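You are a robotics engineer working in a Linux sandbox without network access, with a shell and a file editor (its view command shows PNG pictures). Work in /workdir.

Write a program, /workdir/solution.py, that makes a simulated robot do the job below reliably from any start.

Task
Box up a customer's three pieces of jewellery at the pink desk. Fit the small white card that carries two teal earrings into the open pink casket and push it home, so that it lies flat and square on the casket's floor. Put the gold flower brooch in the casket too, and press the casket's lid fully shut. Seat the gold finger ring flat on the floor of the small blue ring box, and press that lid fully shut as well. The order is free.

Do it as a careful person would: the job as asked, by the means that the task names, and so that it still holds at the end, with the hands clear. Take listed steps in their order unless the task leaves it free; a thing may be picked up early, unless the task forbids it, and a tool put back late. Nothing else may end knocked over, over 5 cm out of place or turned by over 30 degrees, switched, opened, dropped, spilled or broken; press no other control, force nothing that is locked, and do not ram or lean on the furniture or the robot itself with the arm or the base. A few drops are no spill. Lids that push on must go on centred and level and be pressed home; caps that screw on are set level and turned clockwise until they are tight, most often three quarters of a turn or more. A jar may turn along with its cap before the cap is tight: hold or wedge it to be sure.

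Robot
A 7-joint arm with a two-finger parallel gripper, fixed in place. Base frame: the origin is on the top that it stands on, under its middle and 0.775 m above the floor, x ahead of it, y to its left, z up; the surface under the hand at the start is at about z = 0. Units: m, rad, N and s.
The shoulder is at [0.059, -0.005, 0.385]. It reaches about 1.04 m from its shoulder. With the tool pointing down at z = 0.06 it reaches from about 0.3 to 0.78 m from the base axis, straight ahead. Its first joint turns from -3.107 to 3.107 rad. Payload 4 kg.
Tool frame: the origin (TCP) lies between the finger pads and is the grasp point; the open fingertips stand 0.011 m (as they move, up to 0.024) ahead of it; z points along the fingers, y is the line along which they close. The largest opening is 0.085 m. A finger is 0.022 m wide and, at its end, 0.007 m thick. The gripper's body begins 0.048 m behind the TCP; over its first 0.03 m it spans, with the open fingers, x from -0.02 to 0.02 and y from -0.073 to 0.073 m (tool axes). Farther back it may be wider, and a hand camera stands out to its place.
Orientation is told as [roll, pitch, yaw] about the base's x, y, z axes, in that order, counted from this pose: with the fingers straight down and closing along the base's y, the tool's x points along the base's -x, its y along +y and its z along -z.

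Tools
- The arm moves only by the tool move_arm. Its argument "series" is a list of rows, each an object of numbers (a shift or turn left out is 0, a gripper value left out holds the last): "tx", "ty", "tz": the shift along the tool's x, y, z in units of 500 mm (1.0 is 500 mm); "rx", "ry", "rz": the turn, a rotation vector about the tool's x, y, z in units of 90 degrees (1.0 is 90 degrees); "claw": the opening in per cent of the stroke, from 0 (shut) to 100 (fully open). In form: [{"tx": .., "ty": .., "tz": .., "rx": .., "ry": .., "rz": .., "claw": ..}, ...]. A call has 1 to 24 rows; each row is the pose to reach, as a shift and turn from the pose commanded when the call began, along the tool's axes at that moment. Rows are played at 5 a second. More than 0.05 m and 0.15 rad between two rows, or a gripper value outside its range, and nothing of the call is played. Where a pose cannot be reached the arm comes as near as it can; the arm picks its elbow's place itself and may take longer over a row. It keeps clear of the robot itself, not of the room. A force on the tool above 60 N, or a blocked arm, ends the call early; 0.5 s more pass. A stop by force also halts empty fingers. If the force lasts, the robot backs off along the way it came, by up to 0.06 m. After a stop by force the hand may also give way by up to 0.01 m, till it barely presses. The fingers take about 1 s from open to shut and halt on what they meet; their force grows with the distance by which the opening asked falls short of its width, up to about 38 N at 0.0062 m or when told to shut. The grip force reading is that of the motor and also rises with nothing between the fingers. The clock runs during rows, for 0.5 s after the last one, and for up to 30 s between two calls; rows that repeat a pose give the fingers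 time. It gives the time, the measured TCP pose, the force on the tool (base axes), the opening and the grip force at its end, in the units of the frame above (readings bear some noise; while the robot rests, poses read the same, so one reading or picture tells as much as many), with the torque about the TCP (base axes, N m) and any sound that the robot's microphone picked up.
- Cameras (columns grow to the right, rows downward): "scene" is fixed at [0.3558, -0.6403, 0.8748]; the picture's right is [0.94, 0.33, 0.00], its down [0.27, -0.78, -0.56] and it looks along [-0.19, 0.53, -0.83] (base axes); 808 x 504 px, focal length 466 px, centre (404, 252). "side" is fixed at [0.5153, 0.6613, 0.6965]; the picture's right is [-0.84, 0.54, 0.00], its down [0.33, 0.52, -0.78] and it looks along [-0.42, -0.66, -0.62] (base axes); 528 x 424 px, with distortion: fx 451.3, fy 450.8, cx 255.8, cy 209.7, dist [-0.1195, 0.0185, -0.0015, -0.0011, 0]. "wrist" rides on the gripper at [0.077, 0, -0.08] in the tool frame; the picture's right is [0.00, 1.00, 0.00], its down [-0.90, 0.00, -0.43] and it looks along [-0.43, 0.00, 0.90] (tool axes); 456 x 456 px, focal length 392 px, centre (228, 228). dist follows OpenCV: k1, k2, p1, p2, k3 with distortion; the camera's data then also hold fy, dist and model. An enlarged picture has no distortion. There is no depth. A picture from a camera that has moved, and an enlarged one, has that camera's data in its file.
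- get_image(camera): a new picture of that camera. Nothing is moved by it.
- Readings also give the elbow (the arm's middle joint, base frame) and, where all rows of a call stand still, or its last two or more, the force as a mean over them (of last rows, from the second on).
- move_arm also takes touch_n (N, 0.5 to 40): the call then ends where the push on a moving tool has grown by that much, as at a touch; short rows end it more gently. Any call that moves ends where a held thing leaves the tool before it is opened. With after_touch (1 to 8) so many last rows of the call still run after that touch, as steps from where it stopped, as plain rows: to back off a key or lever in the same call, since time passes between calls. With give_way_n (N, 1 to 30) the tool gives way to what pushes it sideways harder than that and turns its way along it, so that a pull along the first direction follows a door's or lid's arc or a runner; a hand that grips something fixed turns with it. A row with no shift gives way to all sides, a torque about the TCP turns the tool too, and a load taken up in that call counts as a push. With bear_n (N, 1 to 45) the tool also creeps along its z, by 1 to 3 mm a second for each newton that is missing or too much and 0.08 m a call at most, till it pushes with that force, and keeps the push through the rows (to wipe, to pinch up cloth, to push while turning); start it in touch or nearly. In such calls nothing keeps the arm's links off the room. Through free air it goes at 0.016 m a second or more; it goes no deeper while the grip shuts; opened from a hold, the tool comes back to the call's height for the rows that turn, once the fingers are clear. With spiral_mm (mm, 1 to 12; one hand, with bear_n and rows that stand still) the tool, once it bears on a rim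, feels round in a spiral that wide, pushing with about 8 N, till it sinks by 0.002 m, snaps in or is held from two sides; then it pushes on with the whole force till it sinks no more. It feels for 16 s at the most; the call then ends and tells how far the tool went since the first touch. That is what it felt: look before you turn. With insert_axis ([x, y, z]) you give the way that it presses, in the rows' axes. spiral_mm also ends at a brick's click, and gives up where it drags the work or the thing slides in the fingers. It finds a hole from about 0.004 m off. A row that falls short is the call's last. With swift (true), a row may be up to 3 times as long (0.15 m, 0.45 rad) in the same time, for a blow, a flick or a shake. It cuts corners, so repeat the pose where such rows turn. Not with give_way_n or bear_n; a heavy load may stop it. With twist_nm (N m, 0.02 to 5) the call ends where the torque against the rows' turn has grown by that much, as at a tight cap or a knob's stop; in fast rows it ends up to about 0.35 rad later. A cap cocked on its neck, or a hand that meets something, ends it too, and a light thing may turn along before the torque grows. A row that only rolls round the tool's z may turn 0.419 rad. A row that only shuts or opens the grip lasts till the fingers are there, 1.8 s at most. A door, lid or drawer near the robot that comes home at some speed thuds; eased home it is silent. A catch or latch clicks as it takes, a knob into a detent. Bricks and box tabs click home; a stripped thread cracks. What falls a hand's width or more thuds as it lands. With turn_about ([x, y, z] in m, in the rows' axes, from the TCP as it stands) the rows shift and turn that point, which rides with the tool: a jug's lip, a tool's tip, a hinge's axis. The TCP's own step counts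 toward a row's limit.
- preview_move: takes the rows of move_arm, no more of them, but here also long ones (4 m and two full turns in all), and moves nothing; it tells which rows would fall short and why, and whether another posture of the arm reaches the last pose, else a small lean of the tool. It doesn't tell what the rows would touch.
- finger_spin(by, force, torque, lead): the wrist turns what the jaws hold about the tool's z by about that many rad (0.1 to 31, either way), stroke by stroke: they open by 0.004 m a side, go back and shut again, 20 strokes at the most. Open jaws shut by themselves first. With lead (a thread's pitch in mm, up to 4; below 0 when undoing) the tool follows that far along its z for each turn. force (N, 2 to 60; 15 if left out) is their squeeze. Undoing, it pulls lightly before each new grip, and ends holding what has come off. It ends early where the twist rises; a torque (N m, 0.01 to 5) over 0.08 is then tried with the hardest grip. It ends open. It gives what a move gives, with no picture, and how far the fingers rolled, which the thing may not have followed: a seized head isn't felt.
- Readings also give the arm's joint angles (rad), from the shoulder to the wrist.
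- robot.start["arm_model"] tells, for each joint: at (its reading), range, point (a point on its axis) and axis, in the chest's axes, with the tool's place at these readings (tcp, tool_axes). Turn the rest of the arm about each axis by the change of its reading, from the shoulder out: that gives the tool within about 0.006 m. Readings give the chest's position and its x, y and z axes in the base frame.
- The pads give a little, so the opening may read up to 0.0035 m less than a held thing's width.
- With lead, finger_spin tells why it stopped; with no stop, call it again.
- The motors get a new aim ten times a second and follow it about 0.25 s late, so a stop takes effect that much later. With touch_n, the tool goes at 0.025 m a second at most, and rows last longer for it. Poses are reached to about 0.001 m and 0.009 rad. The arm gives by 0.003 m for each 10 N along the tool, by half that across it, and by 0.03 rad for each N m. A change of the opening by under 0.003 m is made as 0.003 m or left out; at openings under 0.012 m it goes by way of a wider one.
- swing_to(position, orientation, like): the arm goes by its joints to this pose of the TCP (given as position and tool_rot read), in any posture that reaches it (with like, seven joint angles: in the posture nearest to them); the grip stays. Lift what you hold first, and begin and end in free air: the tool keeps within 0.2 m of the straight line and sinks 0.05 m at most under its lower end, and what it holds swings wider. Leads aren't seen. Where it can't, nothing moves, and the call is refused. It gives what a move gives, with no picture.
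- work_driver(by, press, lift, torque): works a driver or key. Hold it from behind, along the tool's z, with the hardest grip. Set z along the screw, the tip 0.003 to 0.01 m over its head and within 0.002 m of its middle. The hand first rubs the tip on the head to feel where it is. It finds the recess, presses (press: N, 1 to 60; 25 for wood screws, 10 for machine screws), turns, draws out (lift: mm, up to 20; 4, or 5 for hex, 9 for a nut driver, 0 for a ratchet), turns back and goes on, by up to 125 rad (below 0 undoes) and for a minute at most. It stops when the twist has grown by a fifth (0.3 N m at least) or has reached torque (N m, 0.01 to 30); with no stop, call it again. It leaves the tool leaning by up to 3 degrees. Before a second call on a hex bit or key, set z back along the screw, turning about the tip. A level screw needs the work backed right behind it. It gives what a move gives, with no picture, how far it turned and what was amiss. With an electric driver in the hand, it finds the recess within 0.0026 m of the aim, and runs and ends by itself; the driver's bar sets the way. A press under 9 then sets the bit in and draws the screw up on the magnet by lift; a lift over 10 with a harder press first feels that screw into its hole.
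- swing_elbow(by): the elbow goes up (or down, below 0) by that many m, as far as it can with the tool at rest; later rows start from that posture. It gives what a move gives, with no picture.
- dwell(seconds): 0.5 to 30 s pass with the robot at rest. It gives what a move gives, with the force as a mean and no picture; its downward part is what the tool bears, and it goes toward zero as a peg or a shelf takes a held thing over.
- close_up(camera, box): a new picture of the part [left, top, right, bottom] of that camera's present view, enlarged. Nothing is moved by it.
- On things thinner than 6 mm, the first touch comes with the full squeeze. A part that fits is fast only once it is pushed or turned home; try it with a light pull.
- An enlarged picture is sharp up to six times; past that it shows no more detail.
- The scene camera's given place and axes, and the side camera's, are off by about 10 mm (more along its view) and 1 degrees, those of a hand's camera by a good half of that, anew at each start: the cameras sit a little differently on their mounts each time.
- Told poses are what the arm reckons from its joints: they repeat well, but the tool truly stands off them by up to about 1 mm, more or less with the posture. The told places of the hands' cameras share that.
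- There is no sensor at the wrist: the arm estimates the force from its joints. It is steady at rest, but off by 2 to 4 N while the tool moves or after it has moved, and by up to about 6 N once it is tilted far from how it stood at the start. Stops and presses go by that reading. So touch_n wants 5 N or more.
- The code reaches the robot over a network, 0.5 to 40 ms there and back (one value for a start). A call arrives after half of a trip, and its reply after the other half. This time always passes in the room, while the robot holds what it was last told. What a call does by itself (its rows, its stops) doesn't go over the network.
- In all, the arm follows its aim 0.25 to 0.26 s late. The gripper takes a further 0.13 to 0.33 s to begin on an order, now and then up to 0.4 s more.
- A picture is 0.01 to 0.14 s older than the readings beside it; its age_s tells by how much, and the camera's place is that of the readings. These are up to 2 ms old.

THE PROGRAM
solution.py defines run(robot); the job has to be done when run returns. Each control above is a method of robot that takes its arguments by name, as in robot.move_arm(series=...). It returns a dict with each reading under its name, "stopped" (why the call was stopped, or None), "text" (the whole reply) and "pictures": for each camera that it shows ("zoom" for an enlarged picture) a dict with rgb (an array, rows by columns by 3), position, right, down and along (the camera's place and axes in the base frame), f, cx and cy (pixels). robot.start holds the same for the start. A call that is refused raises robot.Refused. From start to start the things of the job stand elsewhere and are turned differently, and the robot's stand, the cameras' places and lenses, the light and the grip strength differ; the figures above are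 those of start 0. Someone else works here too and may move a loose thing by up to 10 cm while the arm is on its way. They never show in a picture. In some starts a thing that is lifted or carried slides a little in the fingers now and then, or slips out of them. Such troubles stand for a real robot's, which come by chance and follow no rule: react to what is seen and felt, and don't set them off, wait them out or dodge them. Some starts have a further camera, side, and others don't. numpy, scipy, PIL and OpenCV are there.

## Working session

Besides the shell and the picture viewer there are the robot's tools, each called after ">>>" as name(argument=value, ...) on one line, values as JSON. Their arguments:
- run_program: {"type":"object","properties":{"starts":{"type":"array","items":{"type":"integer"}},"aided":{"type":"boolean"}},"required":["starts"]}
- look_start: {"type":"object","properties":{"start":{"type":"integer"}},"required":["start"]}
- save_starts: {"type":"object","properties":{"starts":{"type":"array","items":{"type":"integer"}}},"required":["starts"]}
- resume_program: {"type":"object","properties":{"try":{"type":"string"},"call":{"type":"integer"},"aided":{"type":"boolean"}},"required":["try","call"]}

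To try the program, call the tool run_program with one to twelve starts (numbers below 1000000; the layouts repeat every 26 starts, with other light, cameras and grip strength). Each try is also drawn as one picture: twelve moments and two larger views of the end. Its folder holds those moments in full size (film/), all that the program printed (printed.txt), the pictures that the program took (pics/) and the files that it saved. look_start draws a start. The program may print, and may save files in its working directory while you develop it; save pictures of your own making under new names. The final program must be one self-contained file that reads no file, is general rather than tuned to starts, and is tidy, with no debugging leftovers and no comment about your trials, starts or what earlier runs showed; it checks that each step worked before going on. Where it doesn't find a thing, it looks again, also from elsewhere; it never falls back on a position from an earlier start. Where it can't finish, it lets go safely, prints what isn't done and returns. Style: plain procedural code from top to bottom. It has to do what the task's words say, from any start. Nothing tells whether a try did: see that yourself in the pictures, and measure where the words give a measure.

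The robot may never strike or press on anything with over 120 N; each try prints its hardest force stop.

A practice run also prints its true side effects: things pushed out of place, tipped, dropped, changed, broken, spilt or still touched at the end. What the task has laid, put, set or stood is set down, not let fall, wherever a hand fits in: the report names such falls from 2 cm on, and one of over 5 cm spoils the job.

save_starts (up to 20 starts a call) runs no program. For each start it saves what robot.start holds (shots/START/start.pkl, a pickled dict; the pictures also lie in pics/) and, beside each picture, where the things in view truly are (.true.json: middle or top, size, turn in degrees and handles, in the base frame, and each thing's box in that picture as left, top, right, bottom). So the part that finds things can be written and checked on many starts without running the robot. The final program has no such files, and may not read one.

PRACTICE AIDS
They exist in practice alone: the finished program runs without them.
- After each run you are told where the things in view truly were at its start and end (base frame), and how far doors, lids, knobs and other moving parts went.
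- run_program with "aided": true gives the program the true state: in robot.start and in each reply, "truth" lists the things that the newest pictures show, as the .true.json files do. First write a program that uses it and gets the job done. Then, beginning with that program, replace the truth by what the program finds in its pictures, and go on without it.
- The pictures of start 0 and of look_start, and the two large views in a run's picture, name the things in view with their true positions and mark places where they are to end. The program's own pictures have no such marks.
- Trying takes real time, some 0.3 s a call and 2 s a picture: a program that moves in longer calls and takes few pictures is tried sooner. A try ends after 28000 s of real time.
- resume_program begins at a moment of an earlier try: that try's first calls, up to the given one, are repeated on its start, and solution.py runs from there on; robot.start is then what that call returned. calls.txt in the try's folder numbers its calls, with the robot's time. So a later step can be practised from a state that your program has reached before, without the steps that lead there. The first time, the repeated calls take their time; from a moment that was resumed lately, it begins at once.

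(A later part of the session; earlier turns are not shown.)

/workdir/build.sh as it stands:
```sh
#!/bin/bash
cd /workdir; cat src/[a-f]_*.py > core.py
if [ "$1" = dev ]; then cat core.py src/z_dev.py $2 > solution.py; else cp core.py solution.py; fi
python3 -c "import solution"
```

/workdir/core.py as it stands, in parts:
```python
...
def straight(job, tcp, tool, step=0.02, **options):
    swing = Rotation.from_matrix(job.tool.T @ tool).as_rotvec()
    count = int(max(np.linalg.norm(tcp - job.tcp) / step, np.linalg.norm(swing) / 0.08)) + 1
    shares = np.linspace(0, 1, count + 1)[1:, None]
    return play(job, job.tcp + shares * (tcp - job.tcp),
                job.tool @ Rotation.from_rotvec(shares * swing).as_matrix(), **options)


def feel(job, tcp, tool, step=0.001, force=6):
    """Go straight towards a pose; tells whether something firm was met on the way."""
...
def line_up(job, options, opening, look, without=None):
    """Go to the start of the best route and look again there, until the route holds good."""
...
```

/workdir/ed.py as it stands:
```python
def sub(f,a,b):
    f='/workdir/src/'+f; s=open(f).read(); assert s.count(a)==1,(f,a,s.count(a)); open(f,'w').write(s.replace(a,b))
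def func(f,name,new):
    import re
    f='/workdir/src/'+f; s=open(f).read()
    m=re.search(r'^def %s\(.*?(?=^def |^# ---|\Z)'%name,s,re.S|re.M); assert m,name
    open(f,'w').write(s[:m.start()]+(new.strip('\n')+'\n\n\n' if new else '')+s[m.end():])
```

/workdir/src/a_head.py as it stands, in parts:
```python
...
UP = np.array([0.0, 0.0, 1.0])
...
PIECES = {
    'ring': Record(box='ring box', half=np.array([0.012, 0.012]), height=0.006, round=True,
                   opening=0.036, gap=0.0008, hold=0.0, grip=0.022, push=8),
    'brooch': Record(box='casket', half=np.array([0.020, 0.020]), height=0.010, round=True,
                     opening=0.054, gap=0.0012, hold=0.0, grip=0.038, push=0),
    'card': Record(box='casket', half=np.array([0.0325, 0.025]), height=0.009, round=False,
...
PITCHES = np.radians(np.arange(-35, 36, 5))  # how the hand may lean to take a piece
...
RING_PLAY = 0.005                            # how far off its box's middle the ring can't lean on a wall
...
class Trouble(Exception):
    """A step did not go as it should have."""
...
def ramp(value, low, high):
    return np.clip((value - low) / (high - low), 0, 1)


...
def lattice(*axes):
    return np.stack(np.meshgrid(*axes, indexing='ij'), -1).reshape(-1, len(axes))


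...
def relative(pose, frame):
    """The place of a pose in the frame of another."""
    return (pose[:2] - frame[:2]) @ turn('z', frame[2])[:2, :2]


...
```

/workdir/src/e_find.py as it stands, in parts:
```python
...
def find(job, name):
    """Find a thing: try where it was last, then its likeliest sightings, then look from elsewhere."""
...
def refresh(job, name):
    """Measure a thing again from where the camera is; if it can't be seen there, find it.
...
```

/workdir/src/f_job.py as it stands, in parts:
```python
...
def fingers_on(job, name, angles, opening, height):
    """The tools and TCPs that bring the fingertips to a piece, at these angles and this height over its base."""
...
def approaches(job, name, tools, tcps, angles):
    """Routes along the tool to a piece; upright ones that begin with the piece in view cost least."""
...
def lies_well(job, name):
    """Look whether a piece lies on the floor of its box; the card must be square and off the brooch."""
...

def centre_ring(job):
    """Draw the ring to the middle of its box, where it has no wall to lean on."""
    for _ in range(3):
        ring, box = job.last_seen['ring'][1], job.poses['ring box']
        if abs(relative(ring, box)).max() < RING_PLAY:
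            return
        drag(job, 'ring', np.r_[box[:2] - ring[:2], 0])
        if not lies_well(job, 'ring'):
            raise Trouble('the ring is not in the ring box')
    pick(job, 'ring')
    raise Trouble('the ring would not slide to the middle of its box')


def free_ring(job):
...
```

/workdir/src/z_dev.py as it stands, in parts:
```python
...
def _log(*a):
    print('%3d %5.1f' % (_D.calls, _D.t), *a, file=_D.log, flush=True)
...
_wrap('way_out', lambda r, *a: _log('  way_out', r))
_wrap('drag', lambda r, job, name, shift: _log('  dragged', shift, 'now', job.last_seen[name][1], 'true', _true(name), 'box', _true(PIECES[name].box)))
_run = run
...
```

View /workdir/v/a.png

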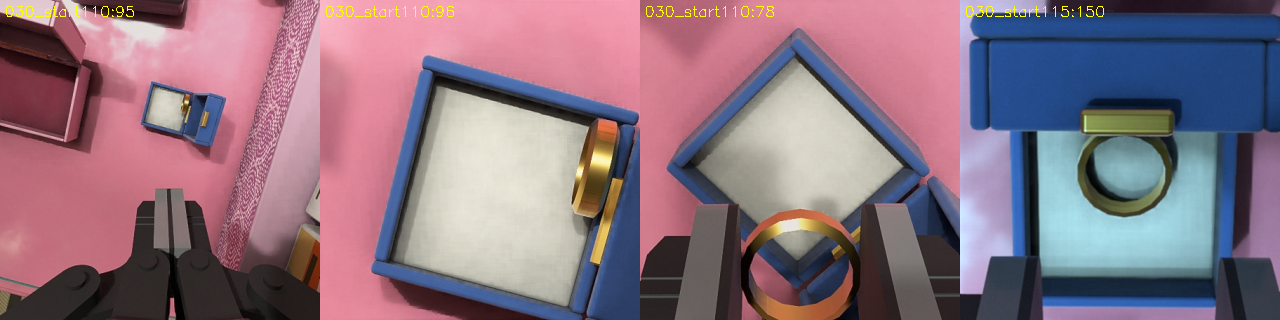

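```bash
cd /workdir; cat > /tmp/e.py <<'EOF'
import sys; sys.path.insert(0,'/workdir')
from ed import *
func('f_job.py','drag','''
def drag(job, name, shift, hook=False):
    """Draw a piece this far with the shut fingers, pressed on it or with a corner hooked into it."""
    piece = PIECES[name]
    angles = lattice(np.radians(np.arange(0, 360, 15)), PITCHES[abs(PITCHES) > 0.4 * hook - 0.1 * (not hook)], [0])

    def options():
        tools, tcps = fingers_on(job, name, angles, 0.0, 0.002 if hook else piece.height)
        routes, costs = approaches(job, name, tools, tcps, angles)
        if hook:
            # The flat of the fingertips would ride up on the piece rather than draw it.
            costs += 2 * ramp(np.sign(angles[:, 1]) * (tools[:, :, 0] @ shift) / np.linalg.norm(shift), 0, 0.7)
        return tools, np.concatenate([routes, routes[:, ::-1] + shift], 1), costs

    (_, tcp, _, hover), tool = line_up(job, options, 0.0, lambda: refresh(job, name))
    if not feel(job, tcp - 0.012 * tool[:, 2], tool, 0.004, 7):
        straight(job, tcp - (0.002 if hook else piece.height) * UP, tool, 0.001, touch_n=6)
    straight(job, job.tcp + (0.0015 if hook else -0.001) * UP, tool)
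    straight(job, job.tcp + shift, tool, 0.002, touch_n=15)
    straight(job, job.tcp + 0.008 * UP, tool)
    straight(job, hover, tool, 0.01)
    base, pose = job.last_seen[name]
    job.last_seen[name] = base, pose + 0.8 * shift
    refresh(job, name)
''')
sub('f_job.py', "    angles = lattice(np.radians(np.arange(0, 360, 15)), PITCHES[abs(PITCHES) > 0.4 * hook - 0.1 * (not hook)], [0])\n",
"    pitches = PITCHES[abs(PITCHES) > 0.4] if hook else PITCHES\n    angles = lattice(np.radians(np.arange(0, 360, 15)), pitches, [0])\n")
func('f_job.py','centre_ring','''
def centre_ring(job):
    """Draw the ring to the middle of its box, where it has no wall to lean on."""
    for _ in range(3):
        ring, box = job.last_seen['ring'][1], job.poses['ring box']
        if abs(relative(ring, box)).max() < RING_PLAY:
            return
        drag(job, 'ring', np.r_[box[:2] - ring[:2], 0], hook=True)
        find(job, 'ring box')
        if not lies_well(job, 'ring'):
            raise Trouble('the ring is not in the ring box')
    raise Trouble('the ring would not come to the middle of its box')
''')
sub('z_dev.py', "lambda r, job, name, shift: _log('  dragged'", "lambda r, job, name, shift, **k: _log('  dragged'")
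EOF
python3 /tmp/e.py; cat > h2.py <<'EOF'

# harness: ring only
for _k in ('brooch', 'card'): PIECES[_k].box_ = PIECES[_k].box
_attempt = attempt
def attempt(job, step, *names, tries=8):
    if names and names[0] in ('brooch', 'card'): return step is find
    if step.__name__ == 'shut': return False
    return _attempt(job, step, *names, tries=min(tries, 3))
EOF
./build.sh dev h2.py
```

```text
(no output)
```

>>> resume_program(try="025_start120", call=79, aided=true)

```text
start 120: the program ran to its end; ended at 208 s after 60 calls; force stops 0; side effects: none; picture: runs/031_start120/film.png
truly, at the start (base frame, m): drop earring card middle [0.224, -0.378, 0.005], turned -30.0 degrees; pink trinket casket top [0.283, -0.099, 0.024], turned -45.0 degrees; flower brooch middle [0.254, 0.313, 0.005], turned 164.0 degrees; pink trinket casket lid middle [0.327, -0.055, 0.078], turned to 100.0 degrees (shut 0.0, open 100.0); finger ring middle [0.262, -0.442, 0.003], turned 42.0 degrees; blue ring box top [0.403, -0.191, 0.012], turned -135.0 degrees; blue ring box lid middle [0.431, -0.219, 0.043], turned to 100.0 degrees (shut 0.0, open 100.0); church picture tile middle [0.431, -0.384, 0.14], turned -133.0 degrees; owl picture tile middle [0.509, -0.306, 0.14], turned -138.0 degrees; cash register four key middle [0.5, -0.433, 0.142], slid to -0.0 (shut 0.0, open 0.003); cash register seven key middle [0.53, -0.403, 0.155], slid to -0.0 (shut 0.0, open 0.003); cash register one key middle [0.47, -0.463, 0.129], slid to -0.0 (shut 0.0, open 0.003); lace box lid middle [0.492, -0.306, 0.082], turned -133.0 degrees; cash register five key middle [0.529, -0.462, 0.142], slid to -0.0 (shut 0.0, open 0.003); cash register eight key middle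 [0.559, -0.433, 0.155], slid to -0.0 (shut 0.0, open 0.003); cash register two key middle [0.5, -0.492, 0.129], slid to -0.0 (shut 0.0, open 0.003)
truly, at the end (base frame, m): drop earring card middle [0.224, -0.378, 0.005], turned -30.0 degrees; pink trinket casket top [0.283, -0.099, 0.024], turned -45.0 degrees; flower brooch middle [0.254, 0.313, 0.005], turned 164.0 degrees; pink trinket casket lid middle [0.327, -0.055, 0.078], turned to 100.0 degrees (shut 0.0, open 100.0); finger ring middle [0.408, -0.192, 0.015], turned 116.0 degrees; blue ring box top [0.404, -0.191, 0.012], turned -135.0 degrees; blue ring box lid middle [0.432, -0.219, 0.043], turned to 100.0 degrees (shut 0.0, open 100.0); hand gel cap middle [0.569, -0.11, 0.097], turned -135.0 degrees; rose picture tile middle [0.586, -0.229, 0.14], turned -127.0 degrees; owl picture tile middle [0.509, -0.306, 0.14], turned -138.0 degrees; lace box lid middle [0.492, -0.306, 0.082], turned -133.0 degrees; card terminal middle [0.442, -0.046, 0.021], turned -127.0 degrees; wire bead necklace middle [0.643, -0.03, 0.163], turned 155.0 degrees; ring box middle [0.404, -0.191, 0.01], turned -135.0 degrees; wire bead necklace middle [0.667, -0.097, 0.163], turned -115.0 degrees; hand gel bottle middle [0.569, -0.11, 0.05], turned -135.0 degrees
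truly, parts that move: pink trinket casket lid turns from 0 (shut) to 100 (open) degrees: 100 at the start, 100 to 100 on the way, 100 at the end; blue ring box lid turns from 0 (shut) to 100 (open) degrees: 100 at the start, 99.8 to 100 on the way, 100 at the end; cash register four key slides from 0 (shut) to 3 (open) mm: -0 at the start, -0 to -0 on the way, -0 at the end; cash register seven key slides from 0 (shut) to 3 (open) mm: -0 at the start, -0 to -0 on the way, -0 at the end; cash register one key slides from 0 (shut) to 3 (open) mm: -0 at the start, -0 to -0 on the way, -0 at the end; cash register five key slides from 0 (shut) to 3 (open) mm: -0 at the start, -0 to -0 on the way, -0 at the end; cash register eight key slides from 0 (shut) to 3 (open) mm: -0 at the start, -0 to -0 on the way, -0 at the end; cash register two key slides from 0 (shut) to 3 (open) mm: -0 at the start, -0 to -0 on the way, -0 at the end
[60] Not done: the ring box is not shut; the brooch is not packed; the card is not packed; the casket is not shut.
```

```bash
cd /workdir && ls && cat build.sh && wc -l src/*.py
```

```text
base.py
build.sh
cal0.py
cal1.py
cal2.py
cal3.py
cf.py
ck.py
core.py
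e1.py
e2.py
e3.py
e4.py
e5.py
ed.py
ef.py
emp.py
ev.py
fe.py
fg.py
h1.py
h2.py
hs.py
lay.py
lg.sh
log.txt
mm.py
mont.py
mp.py
or1.py
ov.py
pics
plan.py
qs.py
rb.py
runs
rz.py
s2.py
shots
solution.py
src
src_023
st.py
start0
summ.py
sv.py
t1.py
t2.py
t3.py
t4.py
t5.py
t6.py
t7.py
t8.py
tint.npy
tn.py
tv.py
v
wb.py
#!/bin/bash
cd /workdir; cat src/[a-f]_*.py > core.py
if [ "$1" = dev ]; then cat core.py src/z_dev.py $2 > solution.py; else cp core.py solution.py; fi
python3 -c "import solution"
  180 src/a_head.py
  232 src/b_see.py
  142 src/c_map.py
  263 src/d_move.py
  222 src/e_find.py
  457 src/f_job.py
   72 src/z_dev.py
 1568 total
```

```bash
cd /workdir && cat src/f_job.py
```

```text
# ----------------------------------------------------------------------------------- the job

def fingers_on(job, name, angles, opening, height):
    """The tools and TCPs that bring the fingertips to a piece, at these angles and this height over its base."""
    base, pose = job.last_seen[name]
    tools = attitude(*angles.T)
    pinch = np.zeros((len(tools), 3))
    pinch[:, 0] = -0.007 * np.clip(angles[:, 1] / 0.3, -1, 1)
    pinch[:, 2] = fingertip(opening) - 0.003
    tcps = placed(np.array([[PIECES[name].hold, 0, 0]]), pose) - np.einsum('nij,nj->ni', tools, pinch)
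    tcps[:, 2] = base + height + lowest(tools, opening)
    return tools, tcps


def approaches(job, name, tools, tcps, angles):
    """Routes along the tool to a piece; upright ones that begin with the piece in view cost least."""
    base, pose = job.last_seen[name]
    hovers = tcps - HOVER * tools[:, :, 2]
    rim = circle(max(PIECES[name].half), base + 0.004, 8) + [*pose[:2], 0]
    unseen = hidden(rim, (hovers + tools @ LENS)[:, None], solids(job)).mean(1)
    return np.stack([hovers, tcps], 1), 3 * angles[:, 1] ** 2 + 150 * angles[:, 2] ** 2 + 3 * unseen


def grasps(job, name):
    """Ways of taking a piece: the tools, the TCPs as the fingers close, and the angles."""
    piece = PIECES[name]
    headings = np.radians(np.arange(0, 360, 10)) if piece.round else job.last_seen[name][1][2] + np.array([0, np.pi])
    angles = lattice(headings, PITCHES, [0] if piece.round else np.radians([-5, -2.5, 0, 2.5, 5]))
    return *fingers_on(job, name, angles, piece.grip, piece.gap), angles


def hold_of(job, name, tcp, tool):
    """How a piece sits in the fingers when they take it at this pose."""
    base, pose = job.last_seen[name]
    heading = np.arctan2(tool[1, 0], tool[0, 0])
    offset = (np.r_[pose[:2], base] - tcp) @ turn('z', heading) * [1, 0, 1]
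    turned = 0.0 if PIECES[name].round else wrap(pose[2] - heading)
    return Record(name=name, offset=offset, lean=turn('z', -heading) @ tool, turned=turned)


def far_end(job):
    """The sign of the casket's y at the end that is farther from the arm."""
    pose = job.poses['casket']
    return np.sign((pose[:2] - ARM_AXIS) @ turn('z', pose[2])[:2, 1]) or 1.0


def placings(job, held):
    """Ways of lowering the piece in the fingers onto the floor of its box."""
    piece = PIECES[held.name]
    box, pose = BOXES[piece.box], job.poses[piece.box]
    # A shift is along the casket, away from the arm; a lapse is the share of the piece's offset left uncorrected.
    if held.name == 'card':
        headings, shifts, lapses = np.array([0, np.pi]) - wrap(2 * held.turned) / 2, [CARD_SHIFT], [0]
    elif held.name == 'brooch':
        headings, shifts, lapses = np.radians(np.arange(0, 360, 10)), [-0.008, -0.002, 0.004], [0]
    else:
        headings, shifts, lapses = np.radians(np.arange(0, 360, 45)), [0.0], [0, 0.33, 0.67, 1]
    heading, roll, shift, lapse = lattice(pose[2] + headings, np.radians([-2.5, 0, 2.5]), shifts, lapses).T
    tools = turn('z', heading) @ turn('x', roll) @ held.lean
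    spots = np.c_[0 * shift, shift * (far_end(job) if piece.box == 'casket' else 0), 0 * shift + box.floor]
    offsets = held.offset * (1 - np.outer(lapse, [1, 0, 0]))
    tcps = placed(spots, pose) - np.einsum('nij,nj->ni', tools, offsets @ held.lean)
    costs = 100 * roll ** 2 + 0.3 * (1 + np.cos(heading - pose[2])) + 0.3 * (lapse * held.offset[0] / RING_PLAY) ** 2
    back = HOVER * np.tan(max(np.arcsin(held.lean[2, 0]) - 0.1, 0)) * turn('z', heading)[:, :, 0]
    return tools, np.stack([tcps + HOVER * UP - back, tcps + HOVER * UP, tcps], 1), costs


def drag(job, name, shift, hook=False):
    """Draw a piece this far with the shut fingers, pressed on it or with a corner hooked into it."""
    piece = PIECES[name]
    pitches = PITCHES[abs(PITCHES) > 0.4] if hook else PITCHES
    angles = lattice(np.radians(np.arange(0, 360, 15)), pitches, [0])

    def options():
        tools, tcps = fingers_on(job, name, angles, 0.0, 0.002 if hook else piece.height)
        routes, costs = approaches(job, name, tools, tcps, angles)
        if hook:
            # The flat of the fingertips would ride up on the piece rather than draw it.
            costs += 2 * ramp(np.sign(angles[:, 1]) * (tools[:, :, 0] @ shift) / np.linalg.norm(shift), 0, 0.7)
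        return tools, np.concatenate([routes, routes[:, ::-1] + shift], 1), costs

    (_, tcp, _, hover), tool = line_up(job, options, 0.0, lambda: refresh(job, name))
    if not feel(job, tcp - 0.012 * tool[:, 2], tool, 0.004, 7):
        straight(job, tcp - (0.002 if hook else piece.height) * UP, tool, 0.001, touch_n=6)
    straight(job, job.tcp + (0.0015 if hook else -0.001) * UP, tool)
    straight(job, job.tcp + shift, tool, 0.002, touch_n=15)
    straight(job, job.tcp + 0.008 * UP, tool)
    straight(job, hover, tool, 0.01)
    base, pose = job.last_seen[name]
    job.last_seen[name] = base, pose + 0.8 * shift
    refresh(job, name)


def way_out(job, name, tools, routes, costs, shape):
    """A short and free way over the desk to where a piece can be taken best."""
    pose = job.last_seen[name][1]
    rim = np.c_[placed(rim_of(name), pose * [0, 0, 1]) + 0.002 * UP, np.full(len(rim_of(name)), 0.003)]
    ways = []
    for shift in np.vstack([circle(length, 0, 12) for length in (0.02, 0.035, 0.055)]):
        path = np.r_[pose[:2], 0] + np.outer([0.33, 0.67, 1], shift)
        cost = 20 * np.linalg.norm(shift) + 6 * crowding(job, path, np.eye(3)[None], rim).mean()
        cost += 10 * np.mean(~job.desk[cells_of(circle(0.05, 0) + path[-1])])
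        ways.append((cost + choose(job, tools[::4], routes[::4] + shift, costs[::4], shape)[0], shift))
    return min(ways, key=lambda way: way[0])[1]


def placing_costs(job, name):
    """For each way of taking a piece, the cost of laying it into its box afterwards."""
    tools, tcps, angles = grasps(job, name)
    twists = posture(tcps, tools)[:, 3]
    costs = np.full(len(tools), np.inf)
    for pitch in PITCHES:
        k = np.argmin(abs(angles[:, 1] - pitch) + abs(angles[:, 2]))
        held = hold_of(job, name, tcps[k], tools[k])
        ways = placings(job, held)
        cost, best = choose(job, *ways, hand_shape(PIECES[name].grip + RELEASE, held))
        if best is not None:
            roll = abs(twists - posture(ways[1][best, -1], ways[0][best])[3])
            costs = np.where(angles[:, 1] == pitch, cost + 0.12 * roll, costs)
    return costs


def make_room(job, name):
    """Draw a piece out into the open if the fingers don't fit round it, or have failed to take it there."""
    shape = hand_shape(PIECES[name].opening)
    for first in (True, False):
        tools, tcps, angles = grasps(job, name)
        routes, costs = approaches(job, name, tools, tcps, angles)
        costs += placing_costs(job, name)
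        best = choose(job, tools, routes, costs, shape)[1]
        fits = best is not None and crowding(job, routes[best], tools[best], shape).max() < 0.5
        if fits and not (first and len(job.tried) in (3, 5)):
            return
        drag(job, name, way_out(job, name, tools, routes, costs, shape))


def pick(job, name):
    """Take a piece from where it lies, in a way that also lets it be laid into its box."""
    piece = PIECES[name]
    opening = piece.grip + BOX_PLAY if job.last_seen[name][0] else piece.opening
    later = placing_costs(job, name)

    def options():
        tools, tcps, angles = grasps(job, name)
        routes, costs = approaches(job, name, tools, tcps, angles)
        return tools, routes, costs + later

    (hover, tcp), tool = line_up(job, options, opening, lambda: refresh(job, name))
    reach = lowest(tool, piece.grip) - lowest(tool, job.opening) + piece.gap - 0.001 * (name == 'card')
    contact = tcp - reach * UP
    if not feel(job, contact - 0.008 * tool[:, 2], tool, 0.005, 8):
        straight(job, contact - 0.004 * UP, tool, 0.001, touch_n=6)
    raised = job.tcp[2] - contact[2]
    if raised > (0.014 if job.tried else 0.003):
        raise Trouble(f'the fingers met something over the {name}')
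    # A piece that has been missed before may be propped up on something.
    propped = raised if raised > 0.003 else 0.0
    tcp[2] = contact[2] + (propped or np.clip(raised, -0.0015, 0.001)) + reach
    straight(job, tcp, tool)
    set_fingers(job, 0.0)
    if abs(job.opening - piece.grip) > 0.14 * piece.grip:
        width = job.opening
        set_fingers(job, opening)
        del job.poses[name]
        raise Trouble(f'the fingers closed to {1000 * width:.0f} mm, which is not the {name}')
    job.held = hold_of(job, name, job.tcp - propped * UP, tool)
    job.taken_at = job.tcp, job.tool
    del job.poses[name]
    job.veiled.discard(name)
    job.laid.discard(name)
    for view in job.views:
        view.peaks[name] = []
    if straight(job, hover, tool, 0.01):
        raise Trouble(f'the {name} could not be lifted')


def let_go(job):
    """Open the fingers just enough to leave the piece where it stands, and rise from it."""
    name, grip = job.held.name, job.opening
    base, pose = held_pose(job)
    job.last_seen[name] = max(base, 0.0), pose
    job.held = None
    set_fingers(job, min(grip + RELEASE, PIECES[name].grip + BOX_PLAY))
    if job.opening < grip + 0.001:
        set_fingers(job, grip + 0.003)
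    straight(job, job.tcp + HOVER * UP, job.tool, 0.008)


def place(job, name):
    """Lower the piece in the fingers onto the floor of its box, push it home and let go."""
    piece = PIECES[name]
    box = BOXES[piece.box]

    def look():
        if name == 'card':
            refresh_held_card(job)
        elif name == 'ring':
            refresh_held_ring(job)
        refresh(job, piece.box)

    (_, hover, tcp), tool = line_up(job, lambda: placings(job, job.held), job.opening + RELEASE, look)
    if np.linalg.norm(hover - job.tcp) > 0.003:
        straight(job, hover, tool)
    if not feel(job, tcp + 0.006 * UP, tool, 0.004, 7):
        straight(job, tcp - 0.005 * UP, tool, 0.001, touch_n=6)
    if job.tcp[2] > tcp[2] + 0.0065:
        raise Trouble(f'the {name} did not reach the floor of the {piece.box}')
    if name == 'card':
        inward = turn('z', job.poses['casket'][2])[:, 1] * far_end(job) * (CARD_HOME - CARD_SHIFT)
        straight(job, job.tcp + 0.002 * UP, tool)
        straight(job, job.tcp + inward, tool, 0.002)
    if piece.push:
        straight(job, job.tcp - 0.012 * UP, tool, 0.001, touch_n=piece.push)
    let_go(job)
    job.last_seen[name] = box.floor, job.last_seen[name][1]
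    job.laid.add(name)


def lies_well(job, name):
    """Look whether a piece lies on the floor of its box; the card must be square and off the brooch."""
    piece = PIECES[name]
    refresh(job, name)
    base, pose = job.last_seen[name]
    if base != BOXES[piece.box].floor:
        return False
    refresh(job, piece.box)
    if name == 'card':
        askew = abs(wrap(2 * (pose[2] - job.poses[piece.box][2]))) / 2
        apart = np.linalg.norm(np.maximum(abs(relative(job.poses.get('brooch', pose + 1), pose)) - piece.half, 0))
        if askew > np.radians(3) or apart < PIECES['brooch'].half[0] - 0.008:
            return False
    return inside(job, piece.box, pose, min(piece.half) - 0.004)


def shove(job, name, stroke, look, beyond=0.0):
    """Lower the shut fingers to a box's floor and push along the stroke, which is in the box's frame."""
    def options():
        pose = job.poses[name]
        ends = placed(np.c_[stroke(), [0, 0]], pose)
        way = (ends[1] - ends[0]) / np.linalg.norm(ends[1] - ends[0])
        heading, pitch, roll = lattice(pose[2] + np.radians([0, 90, 180, 270]), LEANS, LEANS).T
        tools = attitude(heading, pitch, roll)
        first, last = ends[:, None] + shut_fingers(tools, way) + (BOXES[name].floor + 0.002) * UP
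        costs = 3 * (pitch ** 2 + roll ** 2) + 0.3 * (1 + np.cos(heading - pose[2]))
        return tools, np.stack([first + HOVER * UP, first, last, last + HOVER * UP], 1), costs

    (_, first, last, _), tool = line_up(job, options, 0.0, look)
    way = (last - first) / np.linalg.norm(last - first)
    if not feel(job, first, tool, 0.004, 7):
        feel(job, last + beyond * way, tool, 0.003, 8)
        straight(job, job.tcp - 0.003 * way, tool)
    straight(job, job.tcp + HOVER * UP, tool, 0.01)


def nudge_brooch(job):
    """Slide the brooch to the near end of the casket, to make room for the card."""
    box, radius = BOXES['casket'], PIECES['brooch'].half[0]
    goal = WALL + radius + 0.0015 - box.half[1]

    def brooch_at():
        return relative(job.poses['brooch'], job.poses['casket']) * [1, far_end(job)]

    def stroke():
        x, y = brooch_at()
        return np.array([[x, y + radius + 0.007], [x, goal + radius]]) * [1, far_end(job)]

    for _ in range(3):
        if brooch_at()[1] < goal + 0.005:
            return
        shove(job, 'casket', stroke, lambda: (refresh(job, 'brooch'), refresh(job, 'casket')))
        expected = placed(np.array([[brooch_at()[0], far_end(job) * goal, 0]]), job.poses['casket'])[0]
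        job.last_seen['brooch'] = box.floor, expected
        if not lies_well(job, 'brooch'):
            raise Trouble('the brooch is not in the casket')
    raise Trouble('the brooch would not slide aside')


def centre_ring(job):
    """Draw the ring to the middle of its box, where it has no wall to lean on."""
    for _ in range(3):
        ring, box = job.last_seen['ring'][1], job.poses['ring box']
        if abs(relative(ring, box)).max() < RING_PLAY:
            return
        drag(job, 'ring', np.r_[box[:2] - ring[:2], 0], hook=True)
        find(job, 'ring box')
        if not lies_well(job, 'ring'):
            raise Trouble('the ring is not in the ring box')
    raise Trouble('the ring would not come to the middle of its box')


def free_ring(job):
    """If the ring lies close behind the lid of its box, slide the empty box a little away from it."""
    x, y = relative(job.poses['ring'], job.poses['ring box'])
    inner = BOXES['ring box'].half[0] - WALL
    if inner < x < 0.075 and abs(y) < 0.055 and not job.box_slid:
        shove(job, 'ring box', lambda: [[-PAD_HALF, 0], [-inner, 0]], lambda: refresh(job, 'ring box'), BOX_SLIDE)
        job.box_slid = True
        pose = job.poses['ring box']
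        job.last_seen['ring box'] = 0.0, np.r_[placed(np.array([[-BOX_SLIDE, 0, 0]]), pose)[0, :2], pose[2]]
        find(job, 'ring box')
        find(job, 'ring')


def pack(job, name):
    """Put a piece into its box, unless it lies well there already, and check the outcome."""
    piece = PIECES[name]
    if job.held and len(job.tried) > 1:
        put_back(job)
    if piece.box not in job.poses or job.tried:
        find(job, piece.box)
    if not job.held:
        if name not in job.poses:
            find(job, name)
        if name == 'ring':
            free_ring(job)
        may_stay = job.last_seen[name][0] and (name != 'card' or name in job.laid)
        if not (may_stay and lies_well(job, name)):
            if not job.last_seen[name][0]:
                make_room(job, name)
            pick(job, name)
    if job.held:
        place(job, name)
        if not lies_well(job, name):
            raise Trouble(f'the {name} does not lie well in the {piece.box}')
    if name == 'brooch':
        nudge_brooch(job)
    elif name == 'ring':
        centre_ring(job)


def shut(job, name):
    """Swing a lid over with the shut fingers, press it home and check its height."""
    box = BOXES[name]
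    if name not in job.poses:
        find(job, name)

    def options():
        pose = job.poses[name]
        headings = pose[2] + np.radians([0, 90, 150, 165, 180, 195, 210, 270])
        heading, pitch, roll = lattice(headings, LEANS, LEANS).T
        tools = attitude(heading, pitch, roll)
        hinge, lid_axes = lid_frame(box, np.linspace(LID_OPEN, 0.15, 9))
        arc = hinge + lid_axes @ [-1.5 * box.half[0], 0, box.lid]
        behind = arc[0] + [0.015, 0, 0]
        way = placed(np.vstack([behind + [0, 0, HOVER], behind, arc]), pose)
        backward = turn('z', pose[2])[:, 0]
        costs = 5 * (pitch ** 2 + roll ** 2) + 0.5 * (1 + np.cos(heading - pose[2]))
        costs += 3 * ramp(tools[:, :, 2] @ backward, 0, 0.3)
        return tools, way + shut_fingers(tools, -backward)[:, None], costs

    route, tool = line_up(job, options, 0.0, lambda: refresh(job, name), without=name)
    if feel(job, route[1], tool, 0.005, 7):
        raise Trouble(f'the fingers met something behind the lid of the {name}')
    arc = np.vstack([np.linspace(a, b, 4)[1:] for a, b in zip(route[1:], route[2:])])
    for tcps in (arc[:12], arc[12:]):
        play(job, tcps, np.array([tool] * len(tcps)), touch_n=12)
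    top = box.rim + 0.001 + box.lid
    for force in LID_PUSHES:
        pressed = straight(job, np.r_[route[-1, :2], top + lowest(tool, 0) - 0.015], tool, 0.001, touch_n=force)
        if pressed and -0.005 < job.tcp[2] - lowest(job.tool, 0) - top < 0.0012:
            job.lids[name] = 0.0
            break
    straight(job, job.tcp + HOVER * UP, tool, 0.01)
    if job.lids[name]:
        raise Trouble(f'the lid of the {name} is not shut')


def back_off(job):
    """After trouble, draw the hand up out of whatever it is near, and unwind the arm if it is twisted."""
    if job.tcp[2] < 0.12:
        straight(job, job.tcp + 0.02 * UP, job.tool, 0.005, touch_n=15)
        straight(job, job.tcp - 0.05 * job.tool[:, 2], job.tool, 0.01, touch_n=15)
    if abs(job.joints[4]) > 2.0:
        unwind(job)


def put_back(job):
    """Set the piece in the fingers down where it was taken from."""
    tcp, tool = job.taken_at
    travel(job, tcp + HOVER * UP, tool)
    feel(job, tcp - 0.003 * UP, tool, 0.003)
    let_go(job)


def attempt(job, step, *names, tries=8):
    """Carry out a step, afresh and in another way after each trouble; tells whether it was done."""
    job.tried = []
    for _ in range(tries):
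        job.chosen = None
        job.veiled.clear()
        try:
            step(job, *names)
            return True
        except Trouble as trouble:
            print(f'{step.__name__}: {trouble}')
            if job.chosen is not None:
                job.tried.append(job.chosen)
        try:
            back_off(job)
        except Trouble as trouble:
            print(f'{step.__name__}: {trouble}')
    return False


def withdraw(job):
    """Raise the hand clear of everything."""
    start = posture(job.tcp, job.tool)
    start[2] = max(start[2], 0.28)
    travel(job, *tool_pose(start))


def new_job(robot):
    """All that is known about the robot and the desk, kept up to date as the job goes on."""
    job = Record(
        robot=robot,
        fix=np.zeros(6),                          # the wrist camera's calibration
        cast=np.zeros(3, np.float32),             # the colour cast of its pictures
        views=[],                                 # the pictures kept for searching
        heights=[],                               # the map of the clutter
        poses={},                                 # the things whose place is known
        last_seen={},                             # for each thing, the level it lay on and its pose
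        looked_from=[],                           # where the camera has been in the present search
        veiled=set(),                             # things that can't be seen from the working pose
        lids={name: LID_OPEN for name in BOXES},
        held=None,                                # the piece in the fingers and how it sits there
        laid=set(),                               # the pieces that the hand has laid into their box
        box_slid=False)
    note(job, robot.start)
    recarve(job)
    return job


def run(robot):
    job = new_job(robot)
    if not attempt(job, survey, tries=2):
        print('Not done: the desk could not be surveyed, so nothing was packed.')
        return
    for box in BOXES:
        attempt(job, find, box, tries=1)
    recarve(job)
    for name in PIECES:
        attempt(job, find, name, tries=1)
    undone = []
    for box in BOXES:
        missing = []
        for name, piece in PIECES.items():
            if piece.box == box and not attempt(job, pack, name):
                missing.append(f'the {name} is not packed')
                if job.held:
                    attempt(job, put_back, tries=2)
        if missing or not attempt(job, shut, box, tries=2):
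            undone += missing + [f'the {box} is not shut']
    attempt(job, withdraw, tries=2)
    if undone:
        print('Not done: ' + '; '.join(undone) + '.')
    else:
        print('All three pieces are packed and both lids are shut.')
```

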